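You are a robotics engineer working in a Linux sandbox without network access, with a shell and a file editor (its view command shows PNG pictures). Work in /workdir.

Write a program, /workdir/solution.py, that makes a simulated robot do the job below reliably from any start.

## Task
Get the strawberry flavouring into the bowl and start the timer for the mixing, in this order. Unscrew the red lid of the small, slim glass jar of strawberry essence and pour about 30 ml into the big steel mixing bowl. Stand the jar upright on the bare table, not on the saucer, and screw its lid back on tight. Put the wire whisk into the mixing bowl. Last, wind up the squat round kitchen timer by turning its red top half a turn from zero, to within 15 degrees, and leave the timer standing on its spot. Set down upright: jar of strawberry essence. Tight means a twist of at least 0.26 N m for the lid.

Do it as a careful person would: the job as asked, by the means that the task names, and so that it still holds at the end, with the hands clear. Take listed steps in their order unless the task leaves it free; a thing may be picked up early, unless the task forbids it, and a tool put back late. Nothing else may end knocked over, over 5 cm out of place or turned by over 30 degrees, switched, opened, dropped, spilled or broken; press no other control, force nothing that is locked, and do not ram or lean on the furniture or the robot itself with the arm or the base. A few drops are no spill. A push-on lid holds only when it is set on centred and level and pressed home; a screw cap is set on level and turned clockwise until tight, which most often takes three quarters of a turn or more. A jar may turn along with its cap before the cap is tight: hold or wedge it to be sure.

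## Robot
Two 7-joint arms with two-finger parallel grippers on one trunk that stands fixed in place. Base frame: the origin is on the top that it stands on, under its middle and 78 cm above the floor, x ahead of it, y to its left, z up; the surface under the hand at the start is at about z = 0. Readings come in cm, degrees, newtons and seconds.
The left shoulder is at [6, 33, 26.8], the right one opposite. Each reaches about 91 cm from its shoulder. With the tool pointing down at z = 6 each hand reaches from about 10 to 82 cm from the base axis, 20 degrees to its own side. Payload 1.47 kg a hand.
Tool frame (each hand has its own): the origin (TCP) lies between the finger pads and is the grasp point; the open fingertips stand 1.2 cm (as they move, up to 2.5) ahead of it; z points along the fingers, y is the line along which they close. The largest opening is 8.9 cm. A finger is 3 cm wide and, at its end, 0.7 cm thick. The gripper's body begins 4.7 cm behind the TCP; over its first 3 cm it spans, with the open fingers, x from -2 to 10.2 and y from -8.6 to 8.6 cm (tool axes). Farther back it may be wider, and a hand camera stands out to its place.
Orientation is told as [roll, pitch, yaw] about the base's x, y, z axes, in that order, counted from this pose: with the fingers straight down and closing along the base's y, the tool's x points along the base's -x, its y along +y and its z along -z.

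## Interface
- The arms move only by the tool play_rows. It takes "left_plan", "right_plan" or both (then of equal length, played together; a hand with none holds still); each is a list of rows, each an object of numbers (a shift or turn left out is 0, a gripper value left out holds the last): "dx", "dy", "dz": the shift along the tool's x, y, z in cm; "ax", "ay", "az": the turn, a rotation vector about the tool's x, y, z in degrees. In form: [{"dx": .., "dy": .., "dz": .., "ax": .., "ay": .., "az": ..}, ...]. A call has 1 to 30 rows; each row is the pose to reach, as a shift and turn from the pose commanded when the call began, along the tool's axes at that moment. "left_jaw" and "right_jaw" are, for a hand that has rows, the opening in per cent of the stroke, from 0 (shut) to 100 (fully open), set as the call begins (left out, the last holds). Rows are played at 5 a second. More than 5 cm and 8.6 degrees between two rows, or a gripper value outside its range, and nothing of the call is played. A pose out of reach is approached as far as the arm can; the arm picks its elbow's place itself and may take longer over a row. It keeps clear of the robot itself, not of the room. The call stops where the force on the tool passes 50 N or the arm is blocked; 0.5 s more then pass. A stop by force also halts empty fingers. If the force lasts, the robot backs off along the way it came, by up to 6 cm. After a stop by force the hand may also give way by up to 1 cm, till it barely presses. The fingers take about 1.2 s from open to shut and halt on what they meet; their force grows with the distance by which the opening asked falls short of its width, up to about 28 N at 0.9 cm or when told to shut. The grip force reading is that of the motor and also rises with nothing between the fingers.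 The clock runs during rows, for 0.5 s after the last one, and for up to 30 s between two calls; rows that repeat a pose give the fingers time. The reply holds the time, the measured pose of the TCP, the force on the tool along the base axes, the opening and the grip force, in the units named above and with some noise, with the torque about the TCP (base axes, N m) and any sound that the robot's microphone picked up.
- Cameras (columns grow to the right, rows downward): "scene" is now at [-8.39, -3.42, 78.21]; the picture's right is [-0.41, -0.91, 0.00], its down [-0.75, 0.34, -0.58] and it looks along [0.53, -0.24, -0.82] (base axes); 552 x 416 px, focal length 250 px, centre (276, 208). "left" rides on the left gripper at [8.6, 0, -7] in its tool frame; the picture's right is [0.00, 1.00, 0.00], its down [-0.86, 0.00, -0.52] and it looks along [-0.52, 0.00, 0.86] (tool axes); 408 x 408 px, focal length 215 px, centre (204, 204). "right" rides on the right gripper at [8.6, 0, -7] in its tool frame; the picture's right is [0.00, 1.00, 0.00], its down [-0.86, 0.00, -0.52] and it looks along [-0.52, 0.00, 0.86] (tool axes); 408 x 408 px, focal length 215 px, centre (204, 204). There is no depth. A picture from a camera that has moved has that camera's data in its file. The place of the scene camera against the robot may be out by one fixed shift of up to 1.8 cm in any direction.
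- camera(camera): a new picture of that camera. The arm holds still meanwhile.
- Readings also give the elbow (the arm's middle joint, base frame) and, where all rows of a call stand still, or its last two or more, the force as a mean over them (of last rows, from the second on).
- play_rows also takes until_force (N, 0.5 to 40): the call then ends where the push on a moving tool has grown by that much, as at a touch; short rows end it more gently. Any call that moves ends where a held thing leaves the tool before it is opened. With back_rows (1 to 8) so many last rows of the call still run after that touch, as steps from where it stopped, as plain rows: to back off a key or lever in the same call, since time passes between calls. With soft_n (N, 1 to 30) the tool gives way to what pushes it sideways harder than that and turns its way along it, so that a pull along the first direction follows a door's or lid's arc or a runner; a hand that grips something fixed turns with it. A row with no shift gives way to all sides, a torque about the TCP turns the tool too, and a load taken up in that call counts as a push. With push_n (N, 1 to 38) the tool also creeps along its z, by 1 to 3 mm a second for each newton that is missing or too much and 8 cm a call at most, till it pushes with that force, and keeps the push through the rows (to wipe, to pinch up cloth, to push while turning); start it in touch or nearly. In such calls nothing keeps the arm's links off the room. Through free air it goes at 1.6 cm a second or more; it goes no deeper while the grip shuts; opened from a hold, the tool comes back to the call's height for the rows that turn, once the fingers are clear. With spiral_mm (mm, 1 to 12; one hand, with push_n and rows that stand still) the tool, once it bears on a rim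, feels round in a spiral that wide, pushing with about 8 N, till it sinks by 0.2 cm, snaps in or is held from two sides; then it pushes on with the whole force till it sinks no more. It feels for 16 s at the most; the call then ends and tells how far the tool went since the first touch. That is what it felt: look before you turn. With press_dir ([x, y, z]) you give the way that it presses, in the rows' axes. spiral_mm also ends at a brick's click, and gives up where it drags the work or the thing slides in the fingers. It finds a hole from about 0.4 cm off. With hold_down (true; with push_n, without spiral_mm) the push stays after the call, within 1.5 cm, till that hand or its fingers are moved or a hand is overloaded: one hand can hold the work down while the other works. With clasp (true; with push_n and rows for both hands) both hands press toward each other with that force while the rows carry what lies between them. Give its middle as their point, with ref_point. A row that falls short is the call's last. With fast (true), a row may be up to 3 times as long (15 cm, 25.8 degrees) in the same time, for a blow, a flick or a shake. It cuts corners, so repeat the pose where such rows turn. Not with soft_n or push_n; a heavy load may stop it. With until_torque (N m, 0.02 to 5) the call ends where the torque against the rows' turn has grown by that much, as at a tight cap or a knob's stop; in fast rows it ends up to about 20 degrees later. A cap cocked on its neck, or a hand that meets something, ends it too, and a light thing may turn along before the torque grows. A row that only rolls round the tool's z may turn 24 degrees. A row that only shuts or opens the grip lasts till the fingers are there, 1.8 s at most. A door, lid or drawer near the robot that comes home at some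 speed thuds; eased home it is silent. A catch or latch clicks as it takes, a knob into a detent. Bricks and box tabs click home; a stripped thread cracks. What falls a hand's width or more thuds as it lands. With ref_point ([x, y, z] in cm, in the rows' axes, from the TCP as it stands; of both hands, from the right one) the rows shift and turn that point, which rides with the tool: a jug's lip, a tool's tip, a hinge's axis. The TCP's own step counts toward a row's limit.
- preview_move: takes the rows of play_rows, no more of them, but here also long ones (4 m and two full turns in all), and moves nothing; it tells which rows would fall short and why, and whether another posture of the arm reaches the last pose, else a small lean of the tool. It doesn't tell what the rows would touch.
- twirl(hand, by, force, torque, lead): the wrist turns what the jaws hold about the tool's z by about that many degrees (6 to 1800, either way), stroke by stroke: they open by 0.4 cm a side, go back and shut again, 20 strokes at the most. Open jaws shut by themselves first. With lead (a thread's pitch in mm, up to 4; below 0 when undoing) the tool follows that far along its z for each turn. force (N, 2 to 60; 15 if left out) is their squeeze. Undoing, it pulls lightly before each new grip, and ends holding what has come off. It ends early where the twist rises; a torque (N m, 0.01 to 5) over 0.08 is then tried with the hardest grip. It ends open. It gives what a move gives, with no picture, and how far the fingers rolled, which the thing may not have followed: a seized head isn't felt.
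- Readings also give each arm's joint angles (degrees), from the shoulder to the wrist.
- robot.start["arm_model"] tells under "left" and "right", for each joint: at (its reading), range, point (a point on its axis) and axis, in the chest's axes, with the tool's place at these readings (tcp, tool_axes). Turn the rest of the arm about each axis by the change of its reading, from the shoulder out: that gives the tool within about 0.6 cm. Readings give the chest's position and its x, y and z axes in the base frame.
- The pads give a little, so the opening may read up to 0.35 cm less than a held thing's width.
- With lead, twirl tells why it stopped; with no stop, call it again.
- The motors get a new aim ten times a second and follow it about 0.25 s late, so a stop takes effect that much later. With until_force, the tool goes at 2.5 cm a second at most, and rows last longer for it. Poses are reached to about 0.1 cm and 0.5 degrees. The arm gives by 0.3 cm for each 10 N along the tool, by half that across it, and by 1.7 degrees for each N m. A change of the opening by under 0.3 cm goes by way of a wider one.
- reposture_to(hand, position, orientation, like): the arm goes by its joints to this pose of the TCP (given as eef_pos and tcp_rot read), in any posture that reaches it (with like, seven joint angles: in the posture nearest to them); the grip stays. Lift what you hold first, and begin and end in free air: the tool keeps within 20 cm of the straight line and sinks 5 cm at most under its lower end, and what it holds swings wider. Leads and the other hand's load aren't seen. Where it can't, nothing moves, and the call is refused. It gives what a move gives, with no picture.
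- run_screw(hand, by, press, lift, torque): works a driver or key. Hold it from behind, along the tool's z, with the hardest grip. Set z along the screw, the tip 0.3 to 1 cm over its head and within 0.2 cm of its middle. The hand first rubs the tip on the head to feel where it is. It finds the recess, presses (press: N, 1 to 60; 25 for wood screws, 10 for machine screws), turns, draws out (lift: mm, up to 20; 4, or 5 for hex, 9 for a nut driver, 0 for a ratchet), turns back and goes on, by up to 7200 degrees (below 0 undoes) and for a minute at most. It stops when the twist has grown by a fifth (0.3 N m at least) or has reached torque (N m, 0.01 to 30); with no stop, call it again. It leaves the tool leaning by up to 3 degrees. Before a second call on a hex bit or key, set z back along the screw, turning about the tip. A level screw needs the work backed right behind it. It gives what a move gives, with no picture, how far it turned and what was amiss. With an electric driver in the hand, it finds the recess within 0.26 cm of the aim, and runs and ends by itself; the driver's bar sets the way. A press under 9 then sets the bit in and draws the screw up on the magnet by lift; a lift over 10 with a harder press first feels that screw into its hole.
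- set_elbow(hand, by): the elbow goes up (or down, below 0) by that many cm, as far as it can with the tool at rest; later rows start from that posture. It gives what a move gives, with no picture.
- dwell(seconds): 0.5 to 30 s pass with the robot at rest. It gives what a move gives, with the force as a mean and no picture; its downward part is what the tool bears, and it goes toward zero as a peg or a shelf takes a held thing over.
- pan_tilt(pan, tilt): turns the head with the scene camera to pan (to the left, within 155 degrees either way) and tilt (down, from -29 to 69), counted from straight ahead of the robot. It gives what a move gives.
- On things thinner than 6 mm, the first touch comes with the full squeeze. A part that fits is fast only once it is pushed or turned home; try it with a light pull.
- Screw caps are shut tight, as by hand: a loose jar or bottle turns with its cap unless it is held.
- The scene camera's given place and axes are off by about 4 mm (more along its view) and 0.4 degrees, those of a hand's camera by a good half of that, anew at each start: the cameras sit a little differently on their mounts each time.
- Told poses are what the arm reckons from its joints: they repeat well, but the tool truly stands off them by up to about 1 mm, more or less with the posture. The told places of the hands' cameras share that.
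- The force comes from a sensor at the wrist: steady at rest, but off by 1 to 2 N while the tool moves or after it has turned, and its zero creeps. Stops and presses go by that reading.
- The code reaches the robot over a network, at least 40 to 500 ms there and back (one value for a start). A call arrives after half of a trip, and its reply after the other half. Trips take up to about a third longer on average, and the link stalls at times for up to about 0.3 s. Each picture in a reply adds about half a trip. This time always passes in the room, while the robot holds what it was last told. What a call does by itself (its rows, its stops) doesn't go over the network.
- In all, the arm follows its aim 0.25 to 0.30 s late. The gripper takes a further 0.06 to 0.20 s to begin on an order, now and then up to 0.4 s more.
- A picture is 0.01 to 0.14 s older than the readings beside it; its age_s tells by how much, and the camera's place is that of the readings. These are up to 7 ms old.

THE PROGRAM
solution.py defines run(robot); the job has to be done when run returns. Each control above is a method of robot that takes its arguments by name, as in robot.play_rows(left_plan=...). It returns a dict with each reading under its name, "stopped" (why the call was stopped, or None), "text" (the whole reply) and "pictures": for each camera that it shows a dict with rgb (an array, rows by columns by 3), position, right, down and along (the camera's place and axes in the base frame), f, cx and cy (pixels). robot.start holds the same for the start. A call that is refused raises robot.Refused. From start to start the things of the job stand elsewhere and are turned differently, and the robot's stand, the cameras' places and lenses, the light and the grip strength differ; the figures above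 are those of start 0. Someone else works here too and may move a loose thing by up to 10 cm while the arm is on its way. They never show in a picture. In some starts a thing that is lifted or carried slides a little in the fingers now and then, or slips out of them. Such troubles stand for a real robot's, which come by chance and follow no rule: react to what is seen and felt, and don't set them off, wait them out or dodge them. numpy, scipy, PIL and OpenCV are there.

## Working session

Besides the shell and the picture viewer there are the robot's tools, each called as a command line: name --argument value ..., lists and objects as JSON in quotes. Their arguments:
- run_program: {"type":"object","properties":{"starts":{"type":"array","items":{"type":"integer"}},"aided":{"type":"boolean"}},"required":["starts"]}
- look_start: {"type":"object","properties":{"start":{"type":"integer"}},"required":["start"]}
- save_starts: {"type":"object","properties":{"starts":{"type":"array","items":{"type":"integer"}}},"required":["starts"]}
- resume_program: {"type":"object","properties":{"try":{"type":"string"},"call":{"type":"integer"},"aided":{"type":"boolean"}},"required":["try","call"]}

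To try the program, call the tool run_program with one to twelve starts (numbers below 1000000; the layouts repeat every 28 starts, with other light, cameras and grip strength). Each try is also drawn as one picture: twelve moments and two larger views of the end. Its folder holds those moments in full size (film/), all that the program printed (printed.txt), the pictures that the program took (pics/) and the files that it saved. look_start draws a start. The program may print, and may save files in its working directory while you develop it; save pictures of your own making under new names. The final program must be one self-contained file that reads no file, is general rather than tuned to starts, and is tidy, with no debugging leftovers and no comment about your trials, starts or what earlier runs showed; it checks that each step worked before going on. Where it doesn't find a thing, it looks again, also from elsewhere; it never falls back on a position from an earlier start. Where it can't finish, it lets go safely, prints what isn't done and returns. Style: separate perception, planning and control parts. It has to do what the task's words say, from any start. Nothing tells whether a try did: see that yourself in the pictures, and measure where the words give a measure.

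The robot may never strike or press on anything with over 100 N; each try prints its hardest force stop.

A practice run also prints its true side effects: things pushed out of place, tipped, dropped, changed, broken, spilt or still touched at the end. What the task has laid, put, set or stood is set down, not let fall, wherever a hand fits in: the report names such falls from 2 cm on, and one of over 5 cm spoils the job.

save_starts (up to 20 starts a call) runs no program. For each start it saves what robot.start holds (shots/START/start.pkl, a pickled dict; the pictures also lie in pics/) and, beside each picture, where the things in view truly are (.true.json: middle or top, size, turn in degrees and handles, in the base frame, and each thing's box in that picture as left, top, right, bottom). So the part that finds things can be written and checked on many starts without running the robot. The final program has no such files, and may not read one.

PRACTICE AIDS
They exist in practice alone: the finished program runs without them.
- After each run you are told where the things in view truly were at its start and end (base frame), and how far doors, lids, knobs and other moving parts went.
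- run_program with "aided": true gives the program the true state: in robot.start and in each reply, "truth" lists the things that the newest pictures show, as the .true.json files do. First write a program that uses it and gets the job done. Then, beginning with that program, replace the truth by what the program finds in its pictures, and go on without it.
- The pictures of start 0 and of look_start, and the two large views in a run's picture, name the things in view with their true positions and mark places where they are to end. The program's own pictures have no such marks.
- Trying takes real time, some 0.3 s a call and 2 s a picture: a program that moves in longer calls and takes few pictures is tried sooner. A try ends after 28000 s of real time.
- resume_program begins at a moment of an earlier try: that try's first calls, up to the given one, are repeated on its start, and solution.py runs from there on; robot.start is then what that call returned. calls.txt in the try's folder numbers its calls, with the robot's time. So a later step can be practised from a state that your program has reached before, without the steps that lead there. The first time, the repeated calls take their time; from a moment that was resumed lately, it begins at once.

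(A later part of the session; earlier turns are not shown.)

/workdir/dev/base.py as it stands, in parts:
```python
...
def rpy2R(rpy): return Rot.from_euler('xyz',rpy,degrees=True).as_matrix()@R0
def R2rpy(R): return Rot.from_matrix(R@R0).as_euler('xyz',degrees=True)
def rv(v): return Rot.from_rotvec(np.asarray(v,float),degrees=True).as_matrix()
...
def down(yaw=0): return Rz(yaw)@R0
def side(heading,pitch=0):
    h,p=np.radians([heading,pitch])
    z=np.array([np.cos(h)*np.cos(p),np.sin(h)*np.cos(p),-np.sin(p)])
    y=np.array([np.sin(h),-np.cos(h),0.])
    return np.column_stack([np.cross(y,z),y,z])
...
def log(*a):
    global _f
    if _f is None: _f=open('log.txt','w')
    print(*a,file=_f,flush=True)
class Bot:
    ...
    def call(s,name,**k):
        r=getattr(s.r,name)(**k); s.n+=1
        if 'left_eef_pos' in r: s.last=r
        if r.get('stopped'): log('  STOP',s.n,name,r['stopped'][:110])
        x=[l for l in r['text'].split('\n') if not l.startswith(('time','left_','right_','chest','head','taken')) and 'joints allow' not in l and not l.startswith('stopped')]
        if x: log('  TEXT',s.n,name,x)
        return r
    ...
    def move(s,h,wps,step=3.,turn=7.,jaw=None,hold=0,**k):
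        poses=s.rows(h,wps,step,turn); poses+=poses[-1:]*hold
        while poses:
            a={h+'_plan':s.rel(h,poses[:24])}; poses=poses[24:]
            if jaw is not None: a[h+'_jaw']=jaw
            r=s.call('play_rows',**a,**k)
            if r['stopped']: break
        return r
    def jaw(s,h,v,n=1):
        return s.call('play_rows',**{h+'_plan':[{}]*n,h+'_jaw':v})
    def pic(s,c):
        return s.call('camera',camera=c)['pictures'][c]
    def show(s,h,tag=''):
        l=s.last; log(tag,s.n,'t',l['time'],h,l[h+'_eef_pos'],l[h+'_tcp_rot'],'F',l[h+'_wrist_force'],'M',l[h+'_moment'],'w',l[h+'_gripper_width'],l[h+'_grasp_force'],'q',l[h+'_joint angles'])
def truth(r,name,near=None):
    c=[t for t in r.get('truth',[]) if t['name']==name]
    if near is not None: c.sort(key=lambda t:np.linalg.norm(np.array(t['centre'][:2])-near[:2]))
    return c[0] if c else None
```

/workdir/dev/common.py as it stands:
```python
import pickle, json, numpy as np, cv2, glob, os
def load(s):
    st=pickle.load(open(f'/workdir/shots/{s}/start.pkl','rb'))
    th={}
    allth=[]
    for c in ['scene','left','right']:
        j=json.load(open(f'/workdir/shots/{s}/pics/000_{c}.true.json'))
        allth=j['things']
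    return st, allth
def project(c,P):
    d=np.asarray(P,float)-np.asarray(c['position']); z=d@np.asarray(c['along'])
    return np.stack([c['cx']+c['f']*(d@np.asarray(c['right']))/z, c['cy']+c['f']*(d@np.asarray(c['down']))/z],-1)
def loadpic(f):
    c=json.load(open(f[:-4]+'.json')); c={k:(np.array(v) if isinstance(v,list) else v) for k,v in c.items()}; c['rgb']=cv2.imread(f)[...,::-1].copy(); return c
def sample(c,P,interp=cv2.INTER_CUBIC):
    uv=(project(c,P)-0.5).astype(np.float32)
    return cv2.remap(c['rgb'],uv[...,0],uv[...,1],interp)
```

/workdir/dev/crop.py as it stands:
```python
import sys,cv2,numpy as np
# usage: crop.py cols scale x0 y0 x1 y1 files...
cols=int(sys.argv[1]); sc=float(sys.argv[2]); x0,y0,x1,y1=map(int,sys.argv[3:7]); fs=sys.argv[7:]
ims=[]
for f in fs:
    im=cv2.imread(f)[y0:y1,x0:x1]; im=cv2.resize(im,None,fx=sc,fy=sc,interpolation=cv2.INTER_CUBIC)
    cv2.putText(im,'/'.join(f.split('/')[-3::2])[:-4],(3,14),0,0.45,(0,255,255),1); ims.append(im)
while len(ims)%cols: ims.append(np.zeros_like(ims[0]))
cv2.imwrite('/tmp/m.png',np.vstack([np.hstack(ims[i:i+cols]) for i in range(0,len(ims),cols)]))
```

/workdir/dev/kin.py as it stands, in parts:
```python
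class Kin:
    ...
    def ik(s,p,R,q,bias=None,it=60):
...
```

View /tmp/m.png

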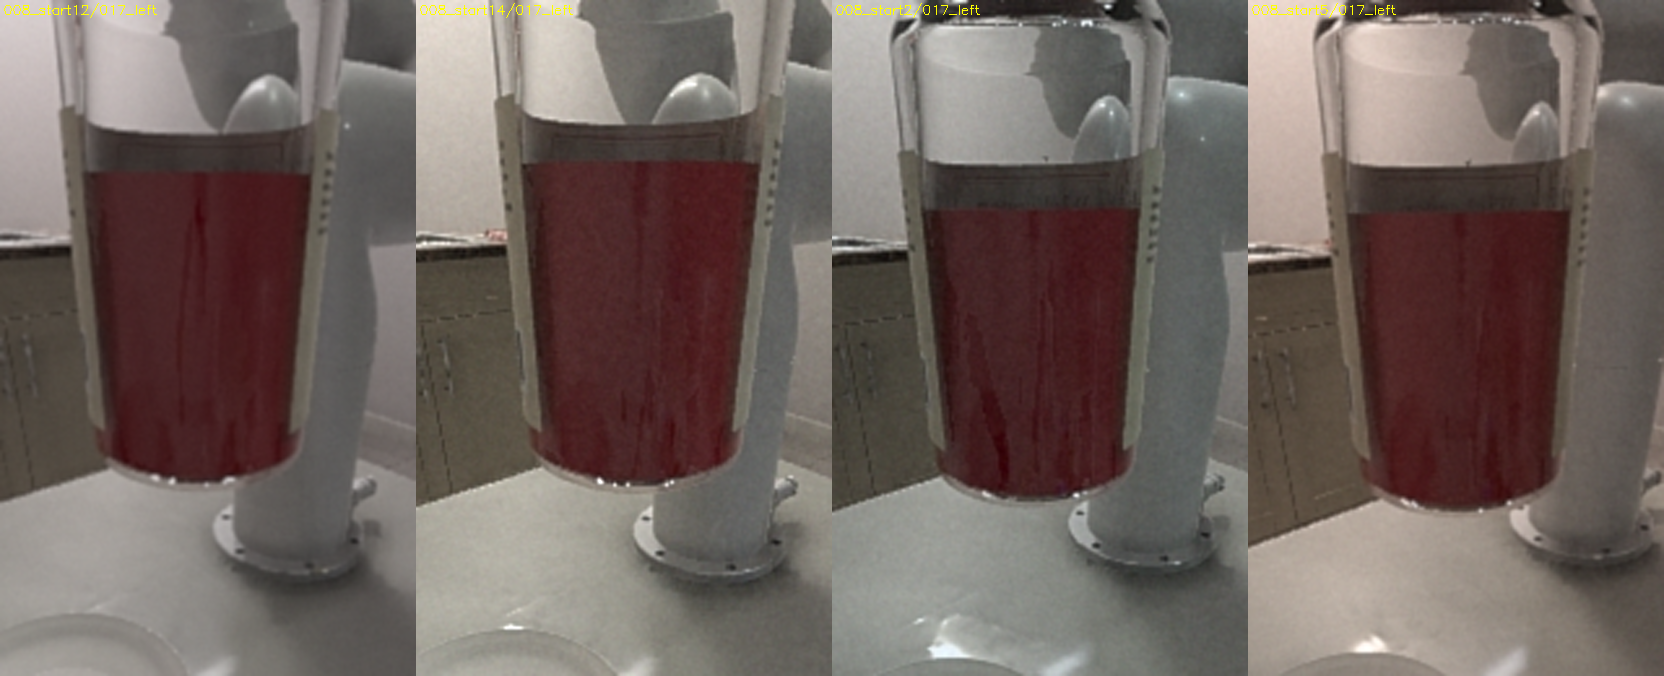

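```bash
cd /workdir; cat > /tmp/t.py <<'E'
import sys,re; sys.path.insert(0,'/workdir/dev')
from common import *
exec(open('/workdir/dev/base.py').read())
np.set_printoptions(precision=2,suppress=True,linewidth=200)
ims=[]
for d in sorted(glob.glob('runs/008_*')):
    c=loadpic(d+'/pics/017_left.png'); t=eval([l for l in open(d+'/log.txt') if 'jar of' in l][0]); j=np.array(t['centre']); z0=t['foot_top_z'][0]
    v=c['position'][:2]-j[:2]; a0=np.arctan2(v[1],v[0])
    zs=np.linspace(8,-0.5,426); a,z=np.meshgrid(a0+np.linspace(-1,1,200),zs)
    P=np.stack([j[0]+2.0*np.cos(a),j[1]+2.0*np.sin(a),z+z0],-1)
    im=sample(c,P); r=(im[:,70:130,0].astype(float)-im[:,70:130,1]).mean(1); th=np.percentile(r,70)/2+2
    i=np.where(r>th)[0]; print(d,c['f'],'cam dist',np.linalg.norm(v),'cam z',c['position'][2]-z0,'level',zs[i[0]],'bottom',zs[i[-1]]); ims.append(im)
for s in range(0,14):
    st,_=load(s)
    for h in ('left','right'):
        c=st['pictures'][h]; R=rpy2R(st[h+'_tcp_rot']); print(s,h,R.T@(c['position']-st[h+'_eef_pos']),R.T@c['along'],c['f'],end=' | ')
    print()
E
python3 /tmp/t.py
```

```text
runs/008_start12 214.9 cam dist 10.989563230629324 cam z 5.07 level 5.32 bottom 0.7199999999999998
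runs/008_start14 214.9 cam dist 11.056948041842292 cam z 5.0 level 5.359999999999999 bottom 0.5599999999999996
runs/008_start2 214.9 cam dist 11.118722948252643 cam z 5.050000000000001 level 4.84 bottom 0.2999999999999998
runs/008_start5 214.9 cam dist 11.054704880728385 cam z 5.0 level 4.76 bottom 0.019999999999999574
0 left [ 8.57 -0.02 -7.03] [-0.51  0.    0.86] 214.9 | 0 right [ 8.63 -0.01 -6.95] [-0.52  0.    0.86] 214.9 | 
1 left [ 8.59 -0.01 -7.05] [-0.52  0.    0.86] 214.9 | 1 right [ 8.61  0.08 -6.94] [-0.52 -0.    0.86] 214.9 | 
2 left [ 8.61 -0.   -7.03] [-0.52 -0.    0.86] 214.9 | 2 right [ 8.57  0.06 -6.99] [-0.52 -0.    0.86] 214.9 | 
3 left [ 8.6  -0.01 -7.02] [-0.52 -0.    0.86] 214.9 | 3 right [ 8.62  0.05 -6.94] [-0.52 -0.    0.86] 214.9 | 
4 left [ 8.53 -0.01 -7.05] [-0.52 -0.    0.86] 214.9 | 4 right [ 8.56 -0.03 -6.98] [-0.52  0.    0.86] 214.9 | 
5 left [ 8.57  0.04 -7.02] [-0.52  0.    0.86] 214.9 | 5 right [ 8.52 -0.04 -6.94] [-0.52  0.    0.86] 214.9 | 
6 left [ 8.56  0.03 -7.05] [-0.52  0.    0.86] 214.9 | 6 right [ 8.54 -0.07 -6.92] [-0.52  0.    0.86] 214.9 | 
7 left [ 8.57 -0.02 -7.03] [-0.52  0.    0.86] 214.9 | 7 right [ 8.63  0.   -6.9 ] [-0.52  0.    0.86] 214.9 | 
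8 left [ 8.54  0.02 -7.03] [-0.52 -0.    0.86] 214.9 | 8 right [ 8.55 -0.06 -6.96] [-0.52 -0.    0.86] 214.9 | 
9 left [ 8.52 -0.01 -7.04] [-0.52  0.    0.86] 214.9 | 9 right [ 8.62 -0.01 -6.92] [-0.52  0.    0.86] 214.9 | 
10 left [ 8.6   0.02 -7.04] [-0.52 -0.    0.86] 214.9 | 10 right [ 8.53  0.05 -6.96] [-0.52 -0.    0.86] 214.9 | 
11 left [ 8.57 -0.02 -7.05] [-0.52  0.    0.86] 214.9 | 11 right [ 8.64  0.04 -6.92] [-0.52  0.    0.86] 214.9 | 
12 left [ 8.55  0.01 -7.07] [-0.52 -0.    0.86] 214.9 | 12 right [ 8.57 -0.07 -6.96] [-0.52 -0.    0.86] 214.9 | 
13 left [ 8.58 -0.02 -7.03] [-0.52  0.    0.86] 214.9 | 13 right [ 8.6  -0.01 -6.96] [-0.52  0.    0.86] 214.9 | 
```

```bash
cd /workdir; cat > dev/x7.py <<'E'
def run(robot):
    import warnings; warnings.simplefilter('ignore')
    np.set_printoptions(precision=2,suppress=True,linewidth=200)
    b=Bot(robot)
    K={h:Kin(robot.start['arm_model'][h],np.array(robot.start['chest position'])) for h in('left','right')}
    variant=0 if robot.start['pictures']['scene']['f']==250.0 else 1
    jar=np.array(truth(robot.start,'jar of strawberry essence')['centre'])
    wh=np.array(truth(robot.start,'whisk')['handles'][0])
    bowl=np.array(truth(robot.start,'steel mixing bowl')['centre'])*[1,1,0]
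    S=np.array([27,-9,0.]); H=-130; PI=12
    def weigh(h,tag,s=2):
        r=b.call('dwell',seconds=s); log(tag,r['time'],r[h+'_mean force'],r[h+'_moment'])
    def lid():
        b.pic('left'); t=truth(b.last,'lid',S); j=truth(b.last,'jar of strawberry essence'); log('   lid',t['centre'],t['yaw'],t['tilt'],'jar',j['centre'],j['yaw'],j['tilt'])
    b.move('right',[([jar[0],jar[1],20],down(0)),([jar[0],jar[1],11.9],down(0))],jaw=70,hold=2)
    weigh('right','empty'); b.jaw('right',0)
    b.move('right',[([jar[0],jar[1],14.5],None)],step=1); weigh('right','lifted')
    b.move('right',[([S[0],S[1],14.5],down(50)),([S[0],S[1],12],None)],step=2)
    b.move('right',[([S[0],S[1],10],None)],step=0.2,until_force=3); b.show('right','set')
    b.jaw('right',60)
    Q=side(H,PI); G=S+[0,0,5.0]-0.8*Q[:,2]
    P=G-8*Q[:,2]+[0,0,14]
    q,e=K['left'].ik(P,Q,[60,30,-30,140,100,90,-160])
    b.call('reposture_to',hand='left',position=list(P),orientation=list(R2rpy(Q)),like=list(q))
    b.move('left',[(G-8*Q[:,2]+[0,0,1],Q)],step=2,jaw=80)
    b.move('left',[(G,Q)],step=1,until_force=8,hold=2)
    b.jaw('left',0); b.show('left','grip'); lid()
    z=11.3; total=0
    for k in range(8):
        b.move('right',[([S[0],S[1],z],down(15))],turn=8,hold=1,jaw=56)
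        b.jaw('right',0); b.show('right','grip')
        r=b.call('play_rows',right_plan=[{'az':-a,'dz':-a/360*0.3} for a in np.linspace(5,50,10)]); b.show('right','turned'); total+=50; z+=50/360*0.3
        r=b.call('play_rows',right_plan=[{'dz':-0.1*i} for i in range(1,7)],until_force=4); b.show('right','pulled %d'%total); lid()
        if not r['stopped']: break
        b.move('right',[([S[0],S[1],z],None)],hold=1); b.jaw('right',56)
    pR,QR=b.pose('right'); pL,QL=b.pose('left')
    b.move('right',[(pR+[0,0,12],None),([22,-22,30],down(20))]); b.pic('left')
    Hp=-75; Q=side(Hp,12); hd=np.array([np.cos(np.radians(Hp)),np.sin(np.radians(Hp)),0]); lf=np.cross([0,0,1],hd)
    lip_t=QL.T@(S+[0,0,10]-pL)+np.array([0,-1.6,0])
    tgt=bowl-2*lf+[0,0,17.5]
    def pose(t):
        Qt=rv(-hd*t)@Q; return tgt+[0,0,max(0,(70-t)/70*7)]-Qt@lip_t,Qt
    b.move('left',[(pL+[0,0,16],None),pose(0)],step=2,turn=4); b.show('left'); weigh('left','ready'); b.pic('left')
    for t,w in ([(79,4),(82,4),(85,4)],[(83,2),(83,6)])[variant]:
        b.move('left',[pose(x) for x in list(np.linspace(0,70,11)[1:])+list(np.arange(71,t+.1,1))],turn=7.1)
        b.show('left','tilt %d'%t); b.pic('left'); weigh('left','w',w); b.pic('left'); log(truth(b.last,'jar of strawberry essence'))
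        b.move('left',[pose(x) for x in np.linspace(t,0,13)[1:]],turn=7.2); weigh('left','up %d'%t); b.pic('left')
    b.move('left',[(pL+[0,0,16],QL),(pL+[0,0,1],QL)],step=2,turn=4); b.move('left',[(pL,QL)],step=.3,hold=2); b.show('left','back'); b.pic('left')
    b.move('right',[(pR+[0,0,12],down(15)),(pR+[0,0,1],down(15))],hold=2); lid()
    b.move('right',[(pR-[0,0,1],down(15))],step=0.15,until_force=4); b.show('right','seated'); lid()
    total=0
    for k in range(10):
        p,_=b.pose('right'); z=p[2]
        if k:
            b.jaw('right',56); b.move('right',[([S[0],S[1],z],down(65))],turn=8,hold=1); b.jaw('right',0)
        a0=b.last['right_tcp_rot'][2]; n=10 if k else 2
        r=b.call('play_rows',right_plan=[{'az':5.*i} for i in range(1,n+1)],until_torque=0.35,push_n=4); total+=a0-b.last['right_tcp_rot'][2]; b.show('right','screw %.0f'%total); log(r['left_moment']); lid()
        if r['stopped']: break
    weigh('right','tight',1)
    b.jaw('right',60); b.jaw('left',80); b.move('left',[(G-8*QL[:,2]+[0,0,1],QL),(P,QL)],step=2)
    b.move('right',[([S[0],S[1],11.3],down(50))],hold=1); weigh('right','empty'); b.jaw('right',0)
    b.move('right',[([S[0],S[1],13],None)],step=1); weigh('right','lifted')
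    Q=side(H,0); hd=Q[:,2]
    b.move('left',[(S+[0,0,30-11.3+3-8.6]-10*hd,Q)])
    b.move('right',[([S[0],S[1],30],None)]); b.move('left',[(S+[0,0,30-11.3+3-8.6]-4*hd,Q)],hold=3); b.pic('left'); log(truth(b.last,'jar of strawberry essence'))
    b.move('left',[(P+[0,0,5],QL)])
    b.move('right',[([S[0],S[1],12],None)]); b.move('right',[([S[0],S[1],10],None)],step=0.2,until_force=3); b.jaw('right',100); b.move('right',[([S[0],S[1],25],None),([25,-25,30],down(0))])
E
cat dev/base.py dev/kin.py dev/x7.py > solution.py
```

```text
(no output)
```

run_program --starts '[0,28]' --aided true

```text
start 0: the program ran to its end; ended at 237 s after 137 calls; force stops 0; side effects: none; picture: runs/009_start0/film.png
truly, at the start (base frame, cm): jar of strawberry essence middle [30.0, -24.1, 5.6], turned -90.0 degrees; steel mixing bowl middle [54.0, -16.1, 6.3], turned -90.0 degrees; work table top [32.0, 25.0, 0.0], turned -90.0 degrees; whisk middle [55.0, 11.1, 2.7], turned 0.0 degrees; dial middle [13.1, -4.0, 4.8], turned to 0.0 degrees (shut 0.0, open 355.0); lid middle [30.0, -24.1, 10.1], turned -90.0 degrees; lid middle [70.5, 16.9, 26.8], turned -90.0 degrees; rose middle [39.8, -36.2, 4.0], turned -90.0 degrees; leafy cutting middle [39.9, -39.3, 4.3], turned -90.0 degrees; sieve middle [36.6, 24.5, 2.7], turned -146.0 degrees; saucer middle [30.0, -24.1, 1.0], turned -90.0 degrees; glass plate middle [41.2, 26.3, 1.1], turned -90.0 degrees
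truly, at the end (base frame, cm): jar of strawberry essence middle [26.9, -8.9, 5.0], turned -41.0 degrees; steel mixing bowl middle [54.0, -16.1, 6.3], turned -90.0 degrees; work table top [32.0, 25.0, 0.0], turned -90.0 degrees; whisk middle [55.0, 11.1, 2.7], turned 0.0 degrees; dial middle [13.1, -4.0, 4.8], turned to 0.0 degrees (shut 0.0, open 355.0); lid middle [26.9, -8.9, 9.5], turned -56.0 degrees; saucer middle [30.0, -24.1, 1.0], turned -90.0 degrees; rose middle [39.8, -36.2, 4.0], turned -90.0 degrees; kitchen timer middle [13.1, -4.0, 1.7], turned 97.0 degrees; leafy cutting middle [39.9, -39.3, 4.3], turned -90.0 degrees; small glass middle [40.0, -37.0, 2.3], turned -90.0 degrees; sieve middle [36.6, 24.5, 2.7], turned -146.0 degrees; glass plate middle [41.2, 26.3, 1.1], turned -90.0 degrees; dish of oil middle [67.0, 3.9, 2.3], turned -90.0 degrees; lid middle [70.5, 16.9, 26.8], turned -90.0 degrees
truly, parts that move: dial turns from 0 (shut) to 355 (open) degrees: 0 at the start, 0 to 0 on the way, 0 at the end

start 28: the program ran to its end; ended at 292 s after 134 calls; force stops 0; side effects: none; picture: runs/009_start28/film.png
truly, at the start (base frame, cm): jar of strawberry essence middle [30.0, -24.1, 5.6], turned -90.0 degrees; steel mixing bowl middle [54.0, -16.1, 6.3], turned -90.0 degrees; work table top [32.0, 25.0, 0.0], turned -90.0 degrees; whisk middle [55.0, 11.1, 2.7], turned 0.0 degrees; dial middle [13.1, -4.0, 4.8], turned to 0.0 degrees (shut 0.0, open 355.0); lid middle [30.0, -24.1, 10.1], turned -90.0 degrees; lid middle [70.5, 16.9, 26.8], turned -90.0 degrees; rose middle [39.8, -36.2, 4.0], turned -90.0 degrees; leafy cutting middle [39.9, -39.3, 4.3], turned -90.0 degrees; saucer middle [30.0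, -24.1, 1.0], turned -90.0 degrees; sieve middle [36.6, 24.5, 2.7], turned -146.0 degrees
truly, at the end (base frame, cm): jar of strawberry essence middle [27.0, -9.0, 5.0], turned -41.0 degrees; steel mixing bowl middle [54.0, -16.1, 6.3], turned -90.0 degrees; whisk middle [55.0, 11.1, 2.7], turned 0.0 degrees; dial middle [13.1, -4.0, 4.8], turned to 0.0 degrees (shut 0.0, open 355.0); lid middle [27.0, -9.0, 9.5], turned -109.0 degrees; saucer middle [30.0, -24.1, 1.0], turned -90.0 degrees; rose middle [39.8, -36.2, 4.0], turned -90.0 degrees; kitchen timer middle [13.1, -4.0, 1.7], turned 97.0 degrees; leafy cutting middle [39.9, -39.3, 4.3], turned -90.0 degrees; small glass middle [40.0, -37.0, 2.3], turned -90.0 degrees; sieve middle [36.6, 24.5, 2.7], turned -146.0 degrees; glass plate middle [41.2, 26.3, 1.1], turned -90.0 degrees; dish of oil middle [67.0, 3.9, 2.3], turned -90.0 degrees; lid middle [70.5, 16.9, 26.8], turned -90.0 degrees; sunflower oil bottle middle [70.5, 16.9, 13.7], turned -90.0 degrees
truly, parts that move: dial turns from 0 (shut) to 355 (open) degrees: 0 at the start, 0 to 0 on the way, 0 at the end
```

```bash
cd /workdir; for D in $(ls -d runs/* | tail -2); do echo == $D; cut -c1-250 $D/log.txt | sed -e "s/ q \[.*//; s/'size': [^]]*],//; s/'foot_top[^}]*//; s/stopped in row/row/; s/the commanded.*//" | grep -v '^grip'; done
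```

```text
== runs/009_start0
empty 5.8 [-0.1, -0.13, 0.02] [0.0, 0.0, 0.01]
lifted 11.0 [-0.13, -0.01, -2.08] [-0.02, -0.02, 0.0]
  STOP 7 play_rows row 6 (right hand): the force on the tool changed by as much as was asked; 
set 7 t 15.5 right [26.99, -9.02, 11.32] [-0.1, 0.1, 49.8] F [0.2, 0.0, -2.0] M [0.01, 0.03, -0.01] w 3.93 27.8
   lid [27.0, -9.0, 9.5] -40.0 0 jar [27.0, -9.0, 5.0] -40.0 0
turned 16 t 33.6 right [27.02, -9.0, 11.37] [0.0, -0.1, 65.1] F [-0.5, 0.5, -0.1] M [0.0, -0.04, -0.04] w 3.87 27.5
  STOP 17 play_rows row 4 (right hand): the force on the tool changed by as much as was asked; 
pulled 50 17 t 35.1 right [26.96, -9.05, 11.4] [0.0, -0.1, 65.1] F [-0.1, 0.3, -1.1] M [-0.01, 0.04, -0.01] w 3.87 28.1
   lid [27.0, -9.0, 9.5] 10.0 0 jar [27.0, -9.0, 5.0] -40.0 0
turned 23 t 43.8 right [27.0, -8.98, 11.41] [0.0, 0.1, 65.0] F [-0.2, 0.1, 0.6] M [0.0, 0.01, -0.02] w 3.87 27.7
  STOP 24 play_rows row 5 (right hand): the force on the tool changed by as much as was asked; 
pulled 100 24 t 45.4 right [27.02, -8.96, 11.51] [0.0, 0.0, 65.0] F [-0.4, -0.6, -0.7] M [-0.04, -0.03, -0.02] w 3.87 28.1
   lid [27.0, -9.0, 9.7] 59.0 0 jar [27.0, -9.0, 5.1] -40.0 0
turned 30 t 54.0 right [27.0, -9.02, 11.48] [0.1, -0.1, 65.2] F [-0.2, 0.0, 0.2] M [-0.02, -0.03, -0.03] w 3.87 27.9
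  STOP 31 play_rows row 5 (right hand): the force on the tool changed by as much as was asked; 
pulled 150 31 t 55.5 right [26.97, -9.08, 11.56] [0.1, -0.1, 65.2] F [0.0, 0.1, -1.3] M [0.01, 0.01, -0.03] w 3.87 27.9
   lid [27.0, -9.1, 9.8] 109.0 0 jar [27.0, -9.1, 5.2] -40.0 0
turned 37 t 64.1 right [27.0, -9.05, 11.55] [0.1, 0.1, 64.9] F [0.6, -0.3, 0.5] M [-0.02, -0.13, -0.04] w 3.87 27.6
  STOP 38 play_rows row 5 (right hand): the force on the tool changed by as much as was asked; 
pulled 200 38 t 65.8 right [27.0, -9.07, 11.66] [0.0, 0.1, 64.9] F [0.0, -0.4, -1.2] M [-0.01, -0.05, -0.01] w 3.87 28.0
   lid [27.0, -9.1, 10.0] 159.0 0 jar [27.0, -9.1, 5.3] -40.0 0
turned 44 t 74.3 right [26.99, -9.03, 11.53] [-0.2, 0.2, 65.1] F [0.5, -1.6, 0.8] M [-0.01, -0.07, -0.02] w 3.93 28.1
  STOP 45 play_rows row 5 (right hand): the force on the tool changed by as much as was asked; 
pulled 250 45 t 75.8 right [26.94, -9.04, 11.65] [-0.2, 0.2, 65.1] F [0.1, -0.6, -1.4] M [-0.04, -0.11, -0.03] w 3.93 27.7
   lid [26.9, -9.1, 10.1] -151.0 0 jar [26.9, -9.1, 5.4] -40.0 0
turned 51 t 85.1 right [27.0, -8.99, 11.57] [0.1, -0.1, 65.1] F [-0.1, -0.2, 0.1] M [0.0, -0.01, -0.01] w 3.93 27.3
pulled 300 52 t 86.9 right [27.01, -8.99, 12.12] [0.1, -0.1, 65.1] F [0.2, 0.0, -0.1] M [-0.01, 0.04, 0.0] w 3.93 27.5
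   lid [26.9, -9.1, 10.7] -100.0 0 jar [26.9, -9.1, 5.4] -40.0 0
 56 t 96.0 left [50.47, -16.46, 20.08] [1.5, 78.2, 106.4] F [-1.4, 0.4, -1.5] M [0.05, -0.03, 0.16] w 4.29 27.6
ready 98.6 [-1.35, 0.02, -1.59] [0.04, -0.03, 0.17]
tilt 79 59 t 104.0 left [47.3, -17.18, 18.19] [87.6, 11.1, -177.3] F [-1.7, 1.0, -4.9] M [-0.46, -0.06, 0.24] w 4.29 27.4
w 108.6 [-1.71, 0.74, -4.87] [-0.43, -0.04, 0.26]
{'name': 'jar of strawberry essence', 'centre': [47.4, -18.0, 18.1],  'yaw': 14.0, 'tilt': 79, }
up 79 114.3 [-1.36, 0.02, -1.67] [0.02, -0.04, 0.22]
tilt 82 66 t 119.5 left [47.4, -17.19, 18.41] [88.4, 8.3, -177.0] F [-1.7, 0.8, -5.1] M [-0.49, -0.04, 0.24] w 4.29 27.1
w 124.2 [-1.49, 0.8, -5.02] [-0.47, -0.04, 0.21]
{'name': 'jar of strawberry essence', 'centre': [47.5, -18.0, 18.4],  'yaw': 12.0, 'tilt': 82, }
up 82 130.0 [-1.43, 0.03, -1.53] [0.0, -0.03, 0.22]
tilt 85 74 t 136.4 left [47.44, -17.22, 18.66] [89.0, 4.6, -177.0] F [-1.5, 1.0, -5.2] M [-0.52, -0.04, 0.19] w 4.29 26.9
w 141.1 [-1.57, 0.82, -4.95] [-0.49, -0.05, 0.22]
{'name': 'jar of strawberry essence', 'centre': [47.5, -18.0, 18.7],  'yaw': 12.0, 'tilt': 85, }
up 85 147.0 [-1.23, -0.03, -1.38] [0.05, -0.02, 0.17]
back 82 t 153.8 left [27.4, -8.53, 5.58] [0.1, 77.9, 50.2] F [-0.1, -0.3, -1.8] M [-0.01, 0.01, -0.02] w 4.29 28.1
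   lid [26.9, -9.1, 11.7] -150.0 0 jar [26.9, -9.2, 5.4] -40.0 0
  STOP 86 play_rows row 7 (right hand): the force on the tool changed by as much as was asked; 
seated 86 t 159.0 right [27.06, -8.94, 12.61] [0.1, -0.1, 15.0] F [-0.1, 0.2, 0.8] M [-0.05, -0.01, -0.01] w 3.93 27.3
   lid [26.9, -9.0, 11.2] -150.0 0 jar [26.9, -9.2, 5.3] -40.0 0
screw 10 88 t 160.1 right [27.12, -9.01, 12.52] [0.0, -0.1, 4.8] F [0.7, -1.4, 3.2] M [-0.03, -0.02, 0.02] w 3.93 27.0
[-0.02, -0.1, -0.03]
   lid [26.9, -9.0, 11.1] -161.0 0 jar [26.8, -9.1, 5.2] -40.0 0
screw 60 93 t 167.8 right [27.08, -9.02, 12.35] [0.0, 0.1, 15.0] F [0.2, -3.0, 4.1] M [-0.07, -0.01, 0.05] w 3.93 28.2
[-0.16, -0.04, -0.06]
   lid [26.8, -9.1, 9.9] 155.0 0 jar [26.8, -9.1, 5.2] -40.0 0
screw 110 98 t 175.8 right [27.1, -9.05, 12.26] [0.1, 0.3, 15.3] F [-2.2, -1.9, 3.4] M [-0.03, 0.07, 0.04] w 3.93 27.1
[-0.1, 0.06, -0.03]
   lid [26.9, -9.1, 9.9] 105.0 0 jar [26.9, -9.1, 5.3] -40.0 0
screw 160 103 t 183.4 right [27.07, -9.05, 12.18] [-0.2, 0.0, 14.8] F [-1.3, -1.9, 4.6] M [0.03, 0.14, 0.04] w 3.93 27.7
[-0.15, -0.05, -0.05]
   lid [26.9, -9.1, 9.8] 55.0 0 jar [26.9, -9.1, 5.2] -40.0 0
screw 210 108 t 191.7 right [27.04, -9.02, 12.07] [0.1, 0.0, 15.2] F [-0.1, -3.0, 4.2] M [-0.04, 0.01, 0.03] w 3.93 27.0
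[-0.14, -0.01, -0.04]
   lid [26.8, -9.1, 9.8] 5.0 0 jar [26.8, -9.1, 5.2] -40.0 0
screw 260 113 t 199.1 right [27.02, -8.97, 11.9] [0.1, 0.0, 15.2] F [0.3, -3.6, 4.5] M [-0.15, 0.02, 0.17] w 3.87 28.3
[-0.2, -0.07, -0.19]
   lid [26.8, -9.0, 9.7] -44.0 0 jar [26.8, -9.0, 5.2] -40.0 0
  STOP 118 play_rows row 3 (right hand): the torque grew by the amount asked; 
screw 271 118 t 206.2 right [26.98, -8.95, 11.75] [-0.1, -0.3, 53.4] F [0.0, -0.1, 0.1] M [-0.06, -0.12, -0.19] w 3.87 27.1
[-0.01, -0.02, 0.17]
   lid [26.8, -9.1, 9.6] -56.0 0 jar [26.8, -9.1, 5.2] -41.0 0
tight 207.9 [-0.04, 0.23, -0.38] [-0.05, -0.12, -0.23]
empty 217.2 [-0.41, 0.61, -0.29] [-0.07, -0.08, -0.03]
lifted 222.2 [-0.33, 0.74, -1.96] [-0.1, -0.08, -0.01]
{'name': 'jar of strawberry essence', 'centre': [26.9, -9.2, 23.6],  'yaw': -41.0, 'tilt': 0, }
  STOP 135 play_rows row 6 (right hand): the force on the tool changed by as much as was asked; 
== runs/009_start28
empty 6.6 [-0.09, -0.15, 0.04] [0.02, -0.02, 0.0]
lifted 13.7 [0.05, 0.0, -1.87] [0.0, 0.0, -0.01]
  STOP 7 play_rows row 5 (right hand): the force on the tool changed by as much as was asked; 
set 7 t 18.8 right [27.01, -8.97, 11.33] [-0.2, 0.0, 50.0] F [-0.2, -0.1, -1.8] M [0.01, -0.03, 0.0] w 3.91 27.2
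   lid [27.1, -8.9, 9.5] -40.0 0 jar [27.1, -8.9, 5.0] -40.0 0
turned 16 t 40.7 right [26.98, -9.02, 11.38] [-0.1, 0.2, 64.8] F [0.3, -0.6, 0.0] M [0.01, 0.02, -0.04] w 3.88 27.6
  STOP 17 play_rows row 4 (right hand): the force on the tool changed by as much as was asked; 
pulled 50 17 t 42.6 right [26.93, -9.05, 11.4] [0.0, 0.2, 64.8] F [0.0, -0.5, -1.2] M [-0.01, 0.02, 0.01] w 3.88 28.2
   lid [27.0, -8.9, 9.5] 10.0 0 jar [27.0, -8.9, 5.0] -40.0 0
turned 23 t 54.4 right [26.96, -9.0, 11.39] [0.0, 0.1, 65.2] F [0.1, 0.2, 0.5] M [0.0, 0.02, -0.01] w 3.88 27.7
  STOP 24 play_rows row 5 (right hand): the force on the tool changed by as much as was asked; 
pulled 100 24 t 56.3 right [26.98, -9.03, 11.5] [0.0, 0.1, 65.2] F [-0.1, 0.3, -1.2] M [-0.04, -0.03, -0.01] w 3.88 26.1
   lid [27.0, -9.0, 9.7] 60.0 0 jar [27.0, -9.0, 5.1] -40.0 0
turned 30 t 67.6 right [27.02, -8.99, 11.37] [0.0, 0.0, 65.1] F [-0.3, 0.5, 0.2] M [0.0, 0.01, -0.02] w 3.88 27.5
  STOP 31 play_rows row 5 (right hand): the force on the tool changed by as much as was asked; 
pulled 150 31 t 69.6 right [26.99, -9.01, 11.44] [0.0, 0.0, 65.0] F [-0.2, 0.1, -1.2] M [0.01, 0.0, 0.01] w 3.88 27.3
   lid [27.0, -9.1, 9.8] 110.0 0 jar [27.0, -9.1, 5.2] -40.0 0
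turned 37 t 80.9 right [26.98, -9.07, 11.5] [-0.1, 0.0, 64.9] F [-0.3, 0.1, 0.3] M [0.01, 0.01, -0.03] w 3.88 27.7
  STOP 38 play_rows row 5 (right hand): the force on the tool changed by as much as was asked; 
pulled 200 38 t 83.2 right [26.97, -9.05, 11.64] [-0.2, 0.0, 64.9] F [-0.2, -0.1, -0.9] M [-0.02, -0.01, -0.01] w 3.88 28.0
   lid [27.0, -9.1, 10.0] 159.0 0 jar [27.0, -9.1, 5.3] -40.0 0
turned 44 t 95.2 right [26.99, -9.05, 11.56] [0.1, 0.0, 65.1] F [-0.2, -0.1, 0.3] M [-0.03, 0.01, -0.01] w 3.91 26.9
  STOP 45 play_rows row 5 (right hand): the force on the tool changed by as much as was asked; 
pulled 250 45 t 97.3 right [26.99, -9.05, 11.68] [0.1, 0.0, 65.0] F [-0.2, -0.6, -1.1] M [-0.02, 0.01, -0.01] w 3.91 27.0
   lid [27.0, -9.1, 10.1] -151.0 0 jar [27.0, -9.1, 5.4] -40.0 0
turned 51 t 108.4 right [26.99, -8.99, 11.61] [0.0, 0.2, 65.2] F [-0.1, -0.7, 1.0] M [0.0, -0.04, 0.01] w 3.91 27.5
pulled 300 52 t 110.6 right [27.02, -8.91, 12.15] [0.0, 0.2, 65.1] F [0.0, -0.2, -0.3] M [0.0, 0.01, -0.01] w 3.91 27.9
   lid [27.0, -9.0, 10.7] -101.0 0 jar [26.9, -9.2, 5.4] -40.0 0
 56 t 121.1 left [50.45, -16.42, 20.12] [1.1, 78.1, 105.9] F [4.0, -2.1, -2.2] M [0.02, 0.12, -0.48] w 4.28 27.5
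ready 124.1 [4.14, -1.99, -2.19] [0.02, 0.12, -0.5]
tilt 83 59 t 130.5 left [47.5, -17.28, 18.45] [88.2, 7.1, -176.8] F [-1.3, -2.8, 0.6] M [0.37, 0.01, 0.23] w 4.28 27.5
w 134.3 [-1.24, -2.48, 0.85] [0.36, 0.01, 0.2]
{'name': 'jar of strawberry essence', 'centre': [47.6, -18.0, 18.5],  'yaw': 15.0, 'tilt': 83, }
up 83 141.6 [4.18, -2.02, -2.07] [0.01, 0.11, -0.53]
tilt 83 66 t 148.1 left [47.52, -17.19, 18.47] [88.2, 7.0, -177.0] F [-1.1, -2.4, 0.8] M [0.38, 0.01, 0.19] w 4.28 26.9
w 155.9 [-1.06, -2.48, 0.76] [0.37, 0.01, 0.18]
{'name': 'jar of strawberry essence', 'centre': [47.6, -18.0, 18.4],  'yaw': 15.0, 'tilt': 83, }
up 83 163.2 [4.36, -1.94, -1.95] [0.03, 0.12, -0.54]
back 74 t 171.4 left [27.36, -8.6, 5.61] [1.6, 77.7, 51.5] F [0.0, -0.2, -1.3] M [0.06, -0.03, -0.02] w 4.28 27.1
   lid [26.9, -9.0, 11.7] -151.0 0 jar [26.9, -9.2, 5.4] -40.0 0
  STOP 78 play_rows row 6 (right hand): the force on the tool changed by as much as was asked; 
seated 78 t 178.7 right [27.09, -8.86, 12.7] [-0.2, 0.1, 15.0] F [-0.2, -0.1, 1.1] M [-0.05, 0.01, 0.0] w 3.91 28.3
   lid [27.0, -8.9, 11.2] -151.0 0 jar [26.9, -9.1, 5.3] -40.0 0
screw 10 80 t 180.9 right [27.09, -8.88, 12.53] [-0.3, 0.2, 4.7] F [0.7, -1.2, 4.5] M [-0.11, 0.05, 0.03] w 3.91 28.3
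[0.06, -0.14, -0.07]
   lid [26.9, -8.9, 11.0] -162.0 0 jar [26.9, -9.0, 5.2] -40.0 0
screw 60 85 t 192.2 right [27.05, -8.98, 12.38] [0.2, 0.1, 14.9] F [-1.2, -1.0, 2.7] M [-0.05, 0.01, -0.01] w 3.94 27.7
[-0.01, 0.06, 0.01]
   lid [27.2, -8.9, 10.4] 150.0 21 jar [26.9, -9.1, 5.3] -40.0 0
screw 110 90 t 203.1 right [27.05, -9.02, 12.3] [-0.3, 0.1, 15.4] F [0.1, -2.5, 4.3] M [-0.11, 0.04, 0.03] w 3.88 28.3
[-0.04, -0.07, -0.08]
   lid [26.9, -9.1, 9.9] 101.0 0 jar [26.9, -9.0, 5.2] -40.0 0
screw 160 95 t 212.8 right [27.09, -9.02, 12.13] [-0.1, 0.2, 15.2] F [-0.1, -2.0, 3.6] M [-0.11, 0.03, 0.04] w 3.91 28.0
[0.02, -0.09, -0.05]
   lid [26.9, -9.1, 9.9] 51.0 0 jar [26.9, -9.1, 5.3] -40.0 0
screw 210 100 t 223.0 right [27.03, -9.01, 12.04] [0.0, 0.0, 15.0] F [0.3, -2.8, 4.6] M [-0.12, 0.06, 0.03] w 3.91 26.8
[-0.03, -0.1, -0.06]
   lid [26.9, -9.0, 9.8] 1.0 0 jar [26.9, -9.0, 5.2] -40.0 0
screw 260 105 t 232.7 right [27.02, -9.05, 11.89] [-0.1, 0.1, 14.8] F [0.5, -1.9, 3.2] M [-0.12, 0.03, 0.03] w 3.91 27.9
[-0.03, -0.11, -0.05]
   lid [26.9, -9.1, 9.8] -49.0 0 jar [26.9, -9.1, 5.3] -40.0 0
screw 309 110 t 243.2 right [27.0, -9.02, 11.79] [-0.1, -0.1, 15.5] F [0.6, -2.5, 3.8] M [-0.11, 0.03, 0.16] w 3.91 28.3
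[0.0, -0.09, -0.18]
   lid [26.9, -9.1, 9.7] -98.0 0 jar [26.9, -9.1, 5.2] -41.0 0
  STOP 115 play_rows row 3 (right hand): the torque grew by the amount asked; 
screw 320 115 t 252.1 right [27.0, -9.0, 11.61] [0.2, 0.0, 54.2] F [-0.2, -0.1, 0.5] M [-0.06, 0.0, -0.28] w 3.88 27.7
[0.1, -0.06, 0.26]
   lid [26.9, -9.1, 9.6] -109.0 0 jar [26.9, -9.1, 5.2] -40.0 0
tight 254.9 [0.6, -0.35, -0.51] [-0.06, -0.05, -0.37]
empty 266.4 [0.13, 0.35, -0.49] [-0.05, 0.04, 0.0]
lifted 273.2 [0.04, 0.25, -2.3] [-0.04, -0.01, 0.0]
{'name': 'jar of strawberry essence', 'centre': [26.8, -9.0, 23.6],  'yaw': -41.0, 'tilt': 0, }
  STOP 132 play_rows row 5 (right hand): the force on the tool changed by as much as was asked; 
```

```bash
cd /workdir; for s in 0 28; do ls runs/009_start$s/pics | grep png | tr '\n' ' '; echo; done; A=($(ls runs/009_start0/pics/*left.png)); B=($(ls runs/009_start28/pics/*left.png)); python3 dev/crop.py 6 2 130 140 280 370 ${A[9]} ${A[10]} ${A[12]} ${A[13]} ${A[15]} ${A[16]} ${A[17]} ${A[18]} ${B[9]} ${B[10]} ${B[12]} ${B[15]}; cp /tmp/m.png /tmp/m1.png;  python3 dev/crop.py 2 2 124 0 284 260 ${A[-1]} ${B[-1]}
```

```text
000_left.png 000_right.png 000_scene.png 017_left.png 023_left.png 032_left.png 041_left.png 049_left.png 058_left.png 067_left.png 069_left.png 073_left.png 076_left.png 078_left.png 082_left.png 085_left.png 087_left.png 091_left.png 095_left.png 097_left.png 101_left.png 105_left.png 107_left.png 109_left.png 111_left.png 117_left.png 123_left.png 129_left.png 135_left.png 141_left.png 146_left.png 161_left.png 
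000_left.png 000_right.png 000_scene.png 018_left.png 024_left.png 033_left.png 042_left.png 051_left.png 060_left.png 069_left.png 072_left.png 076_left.png 079_left.png 081_left.png 085_left.png 088_left.png 091_left.png 094_left.png 098_left.png 100_left.png 103_left.png 105_left.png 111_left.png 117_left.png 123_left.png 128_left.png 134_left.png 140_left.png 146_left.png 160_left.png 
```

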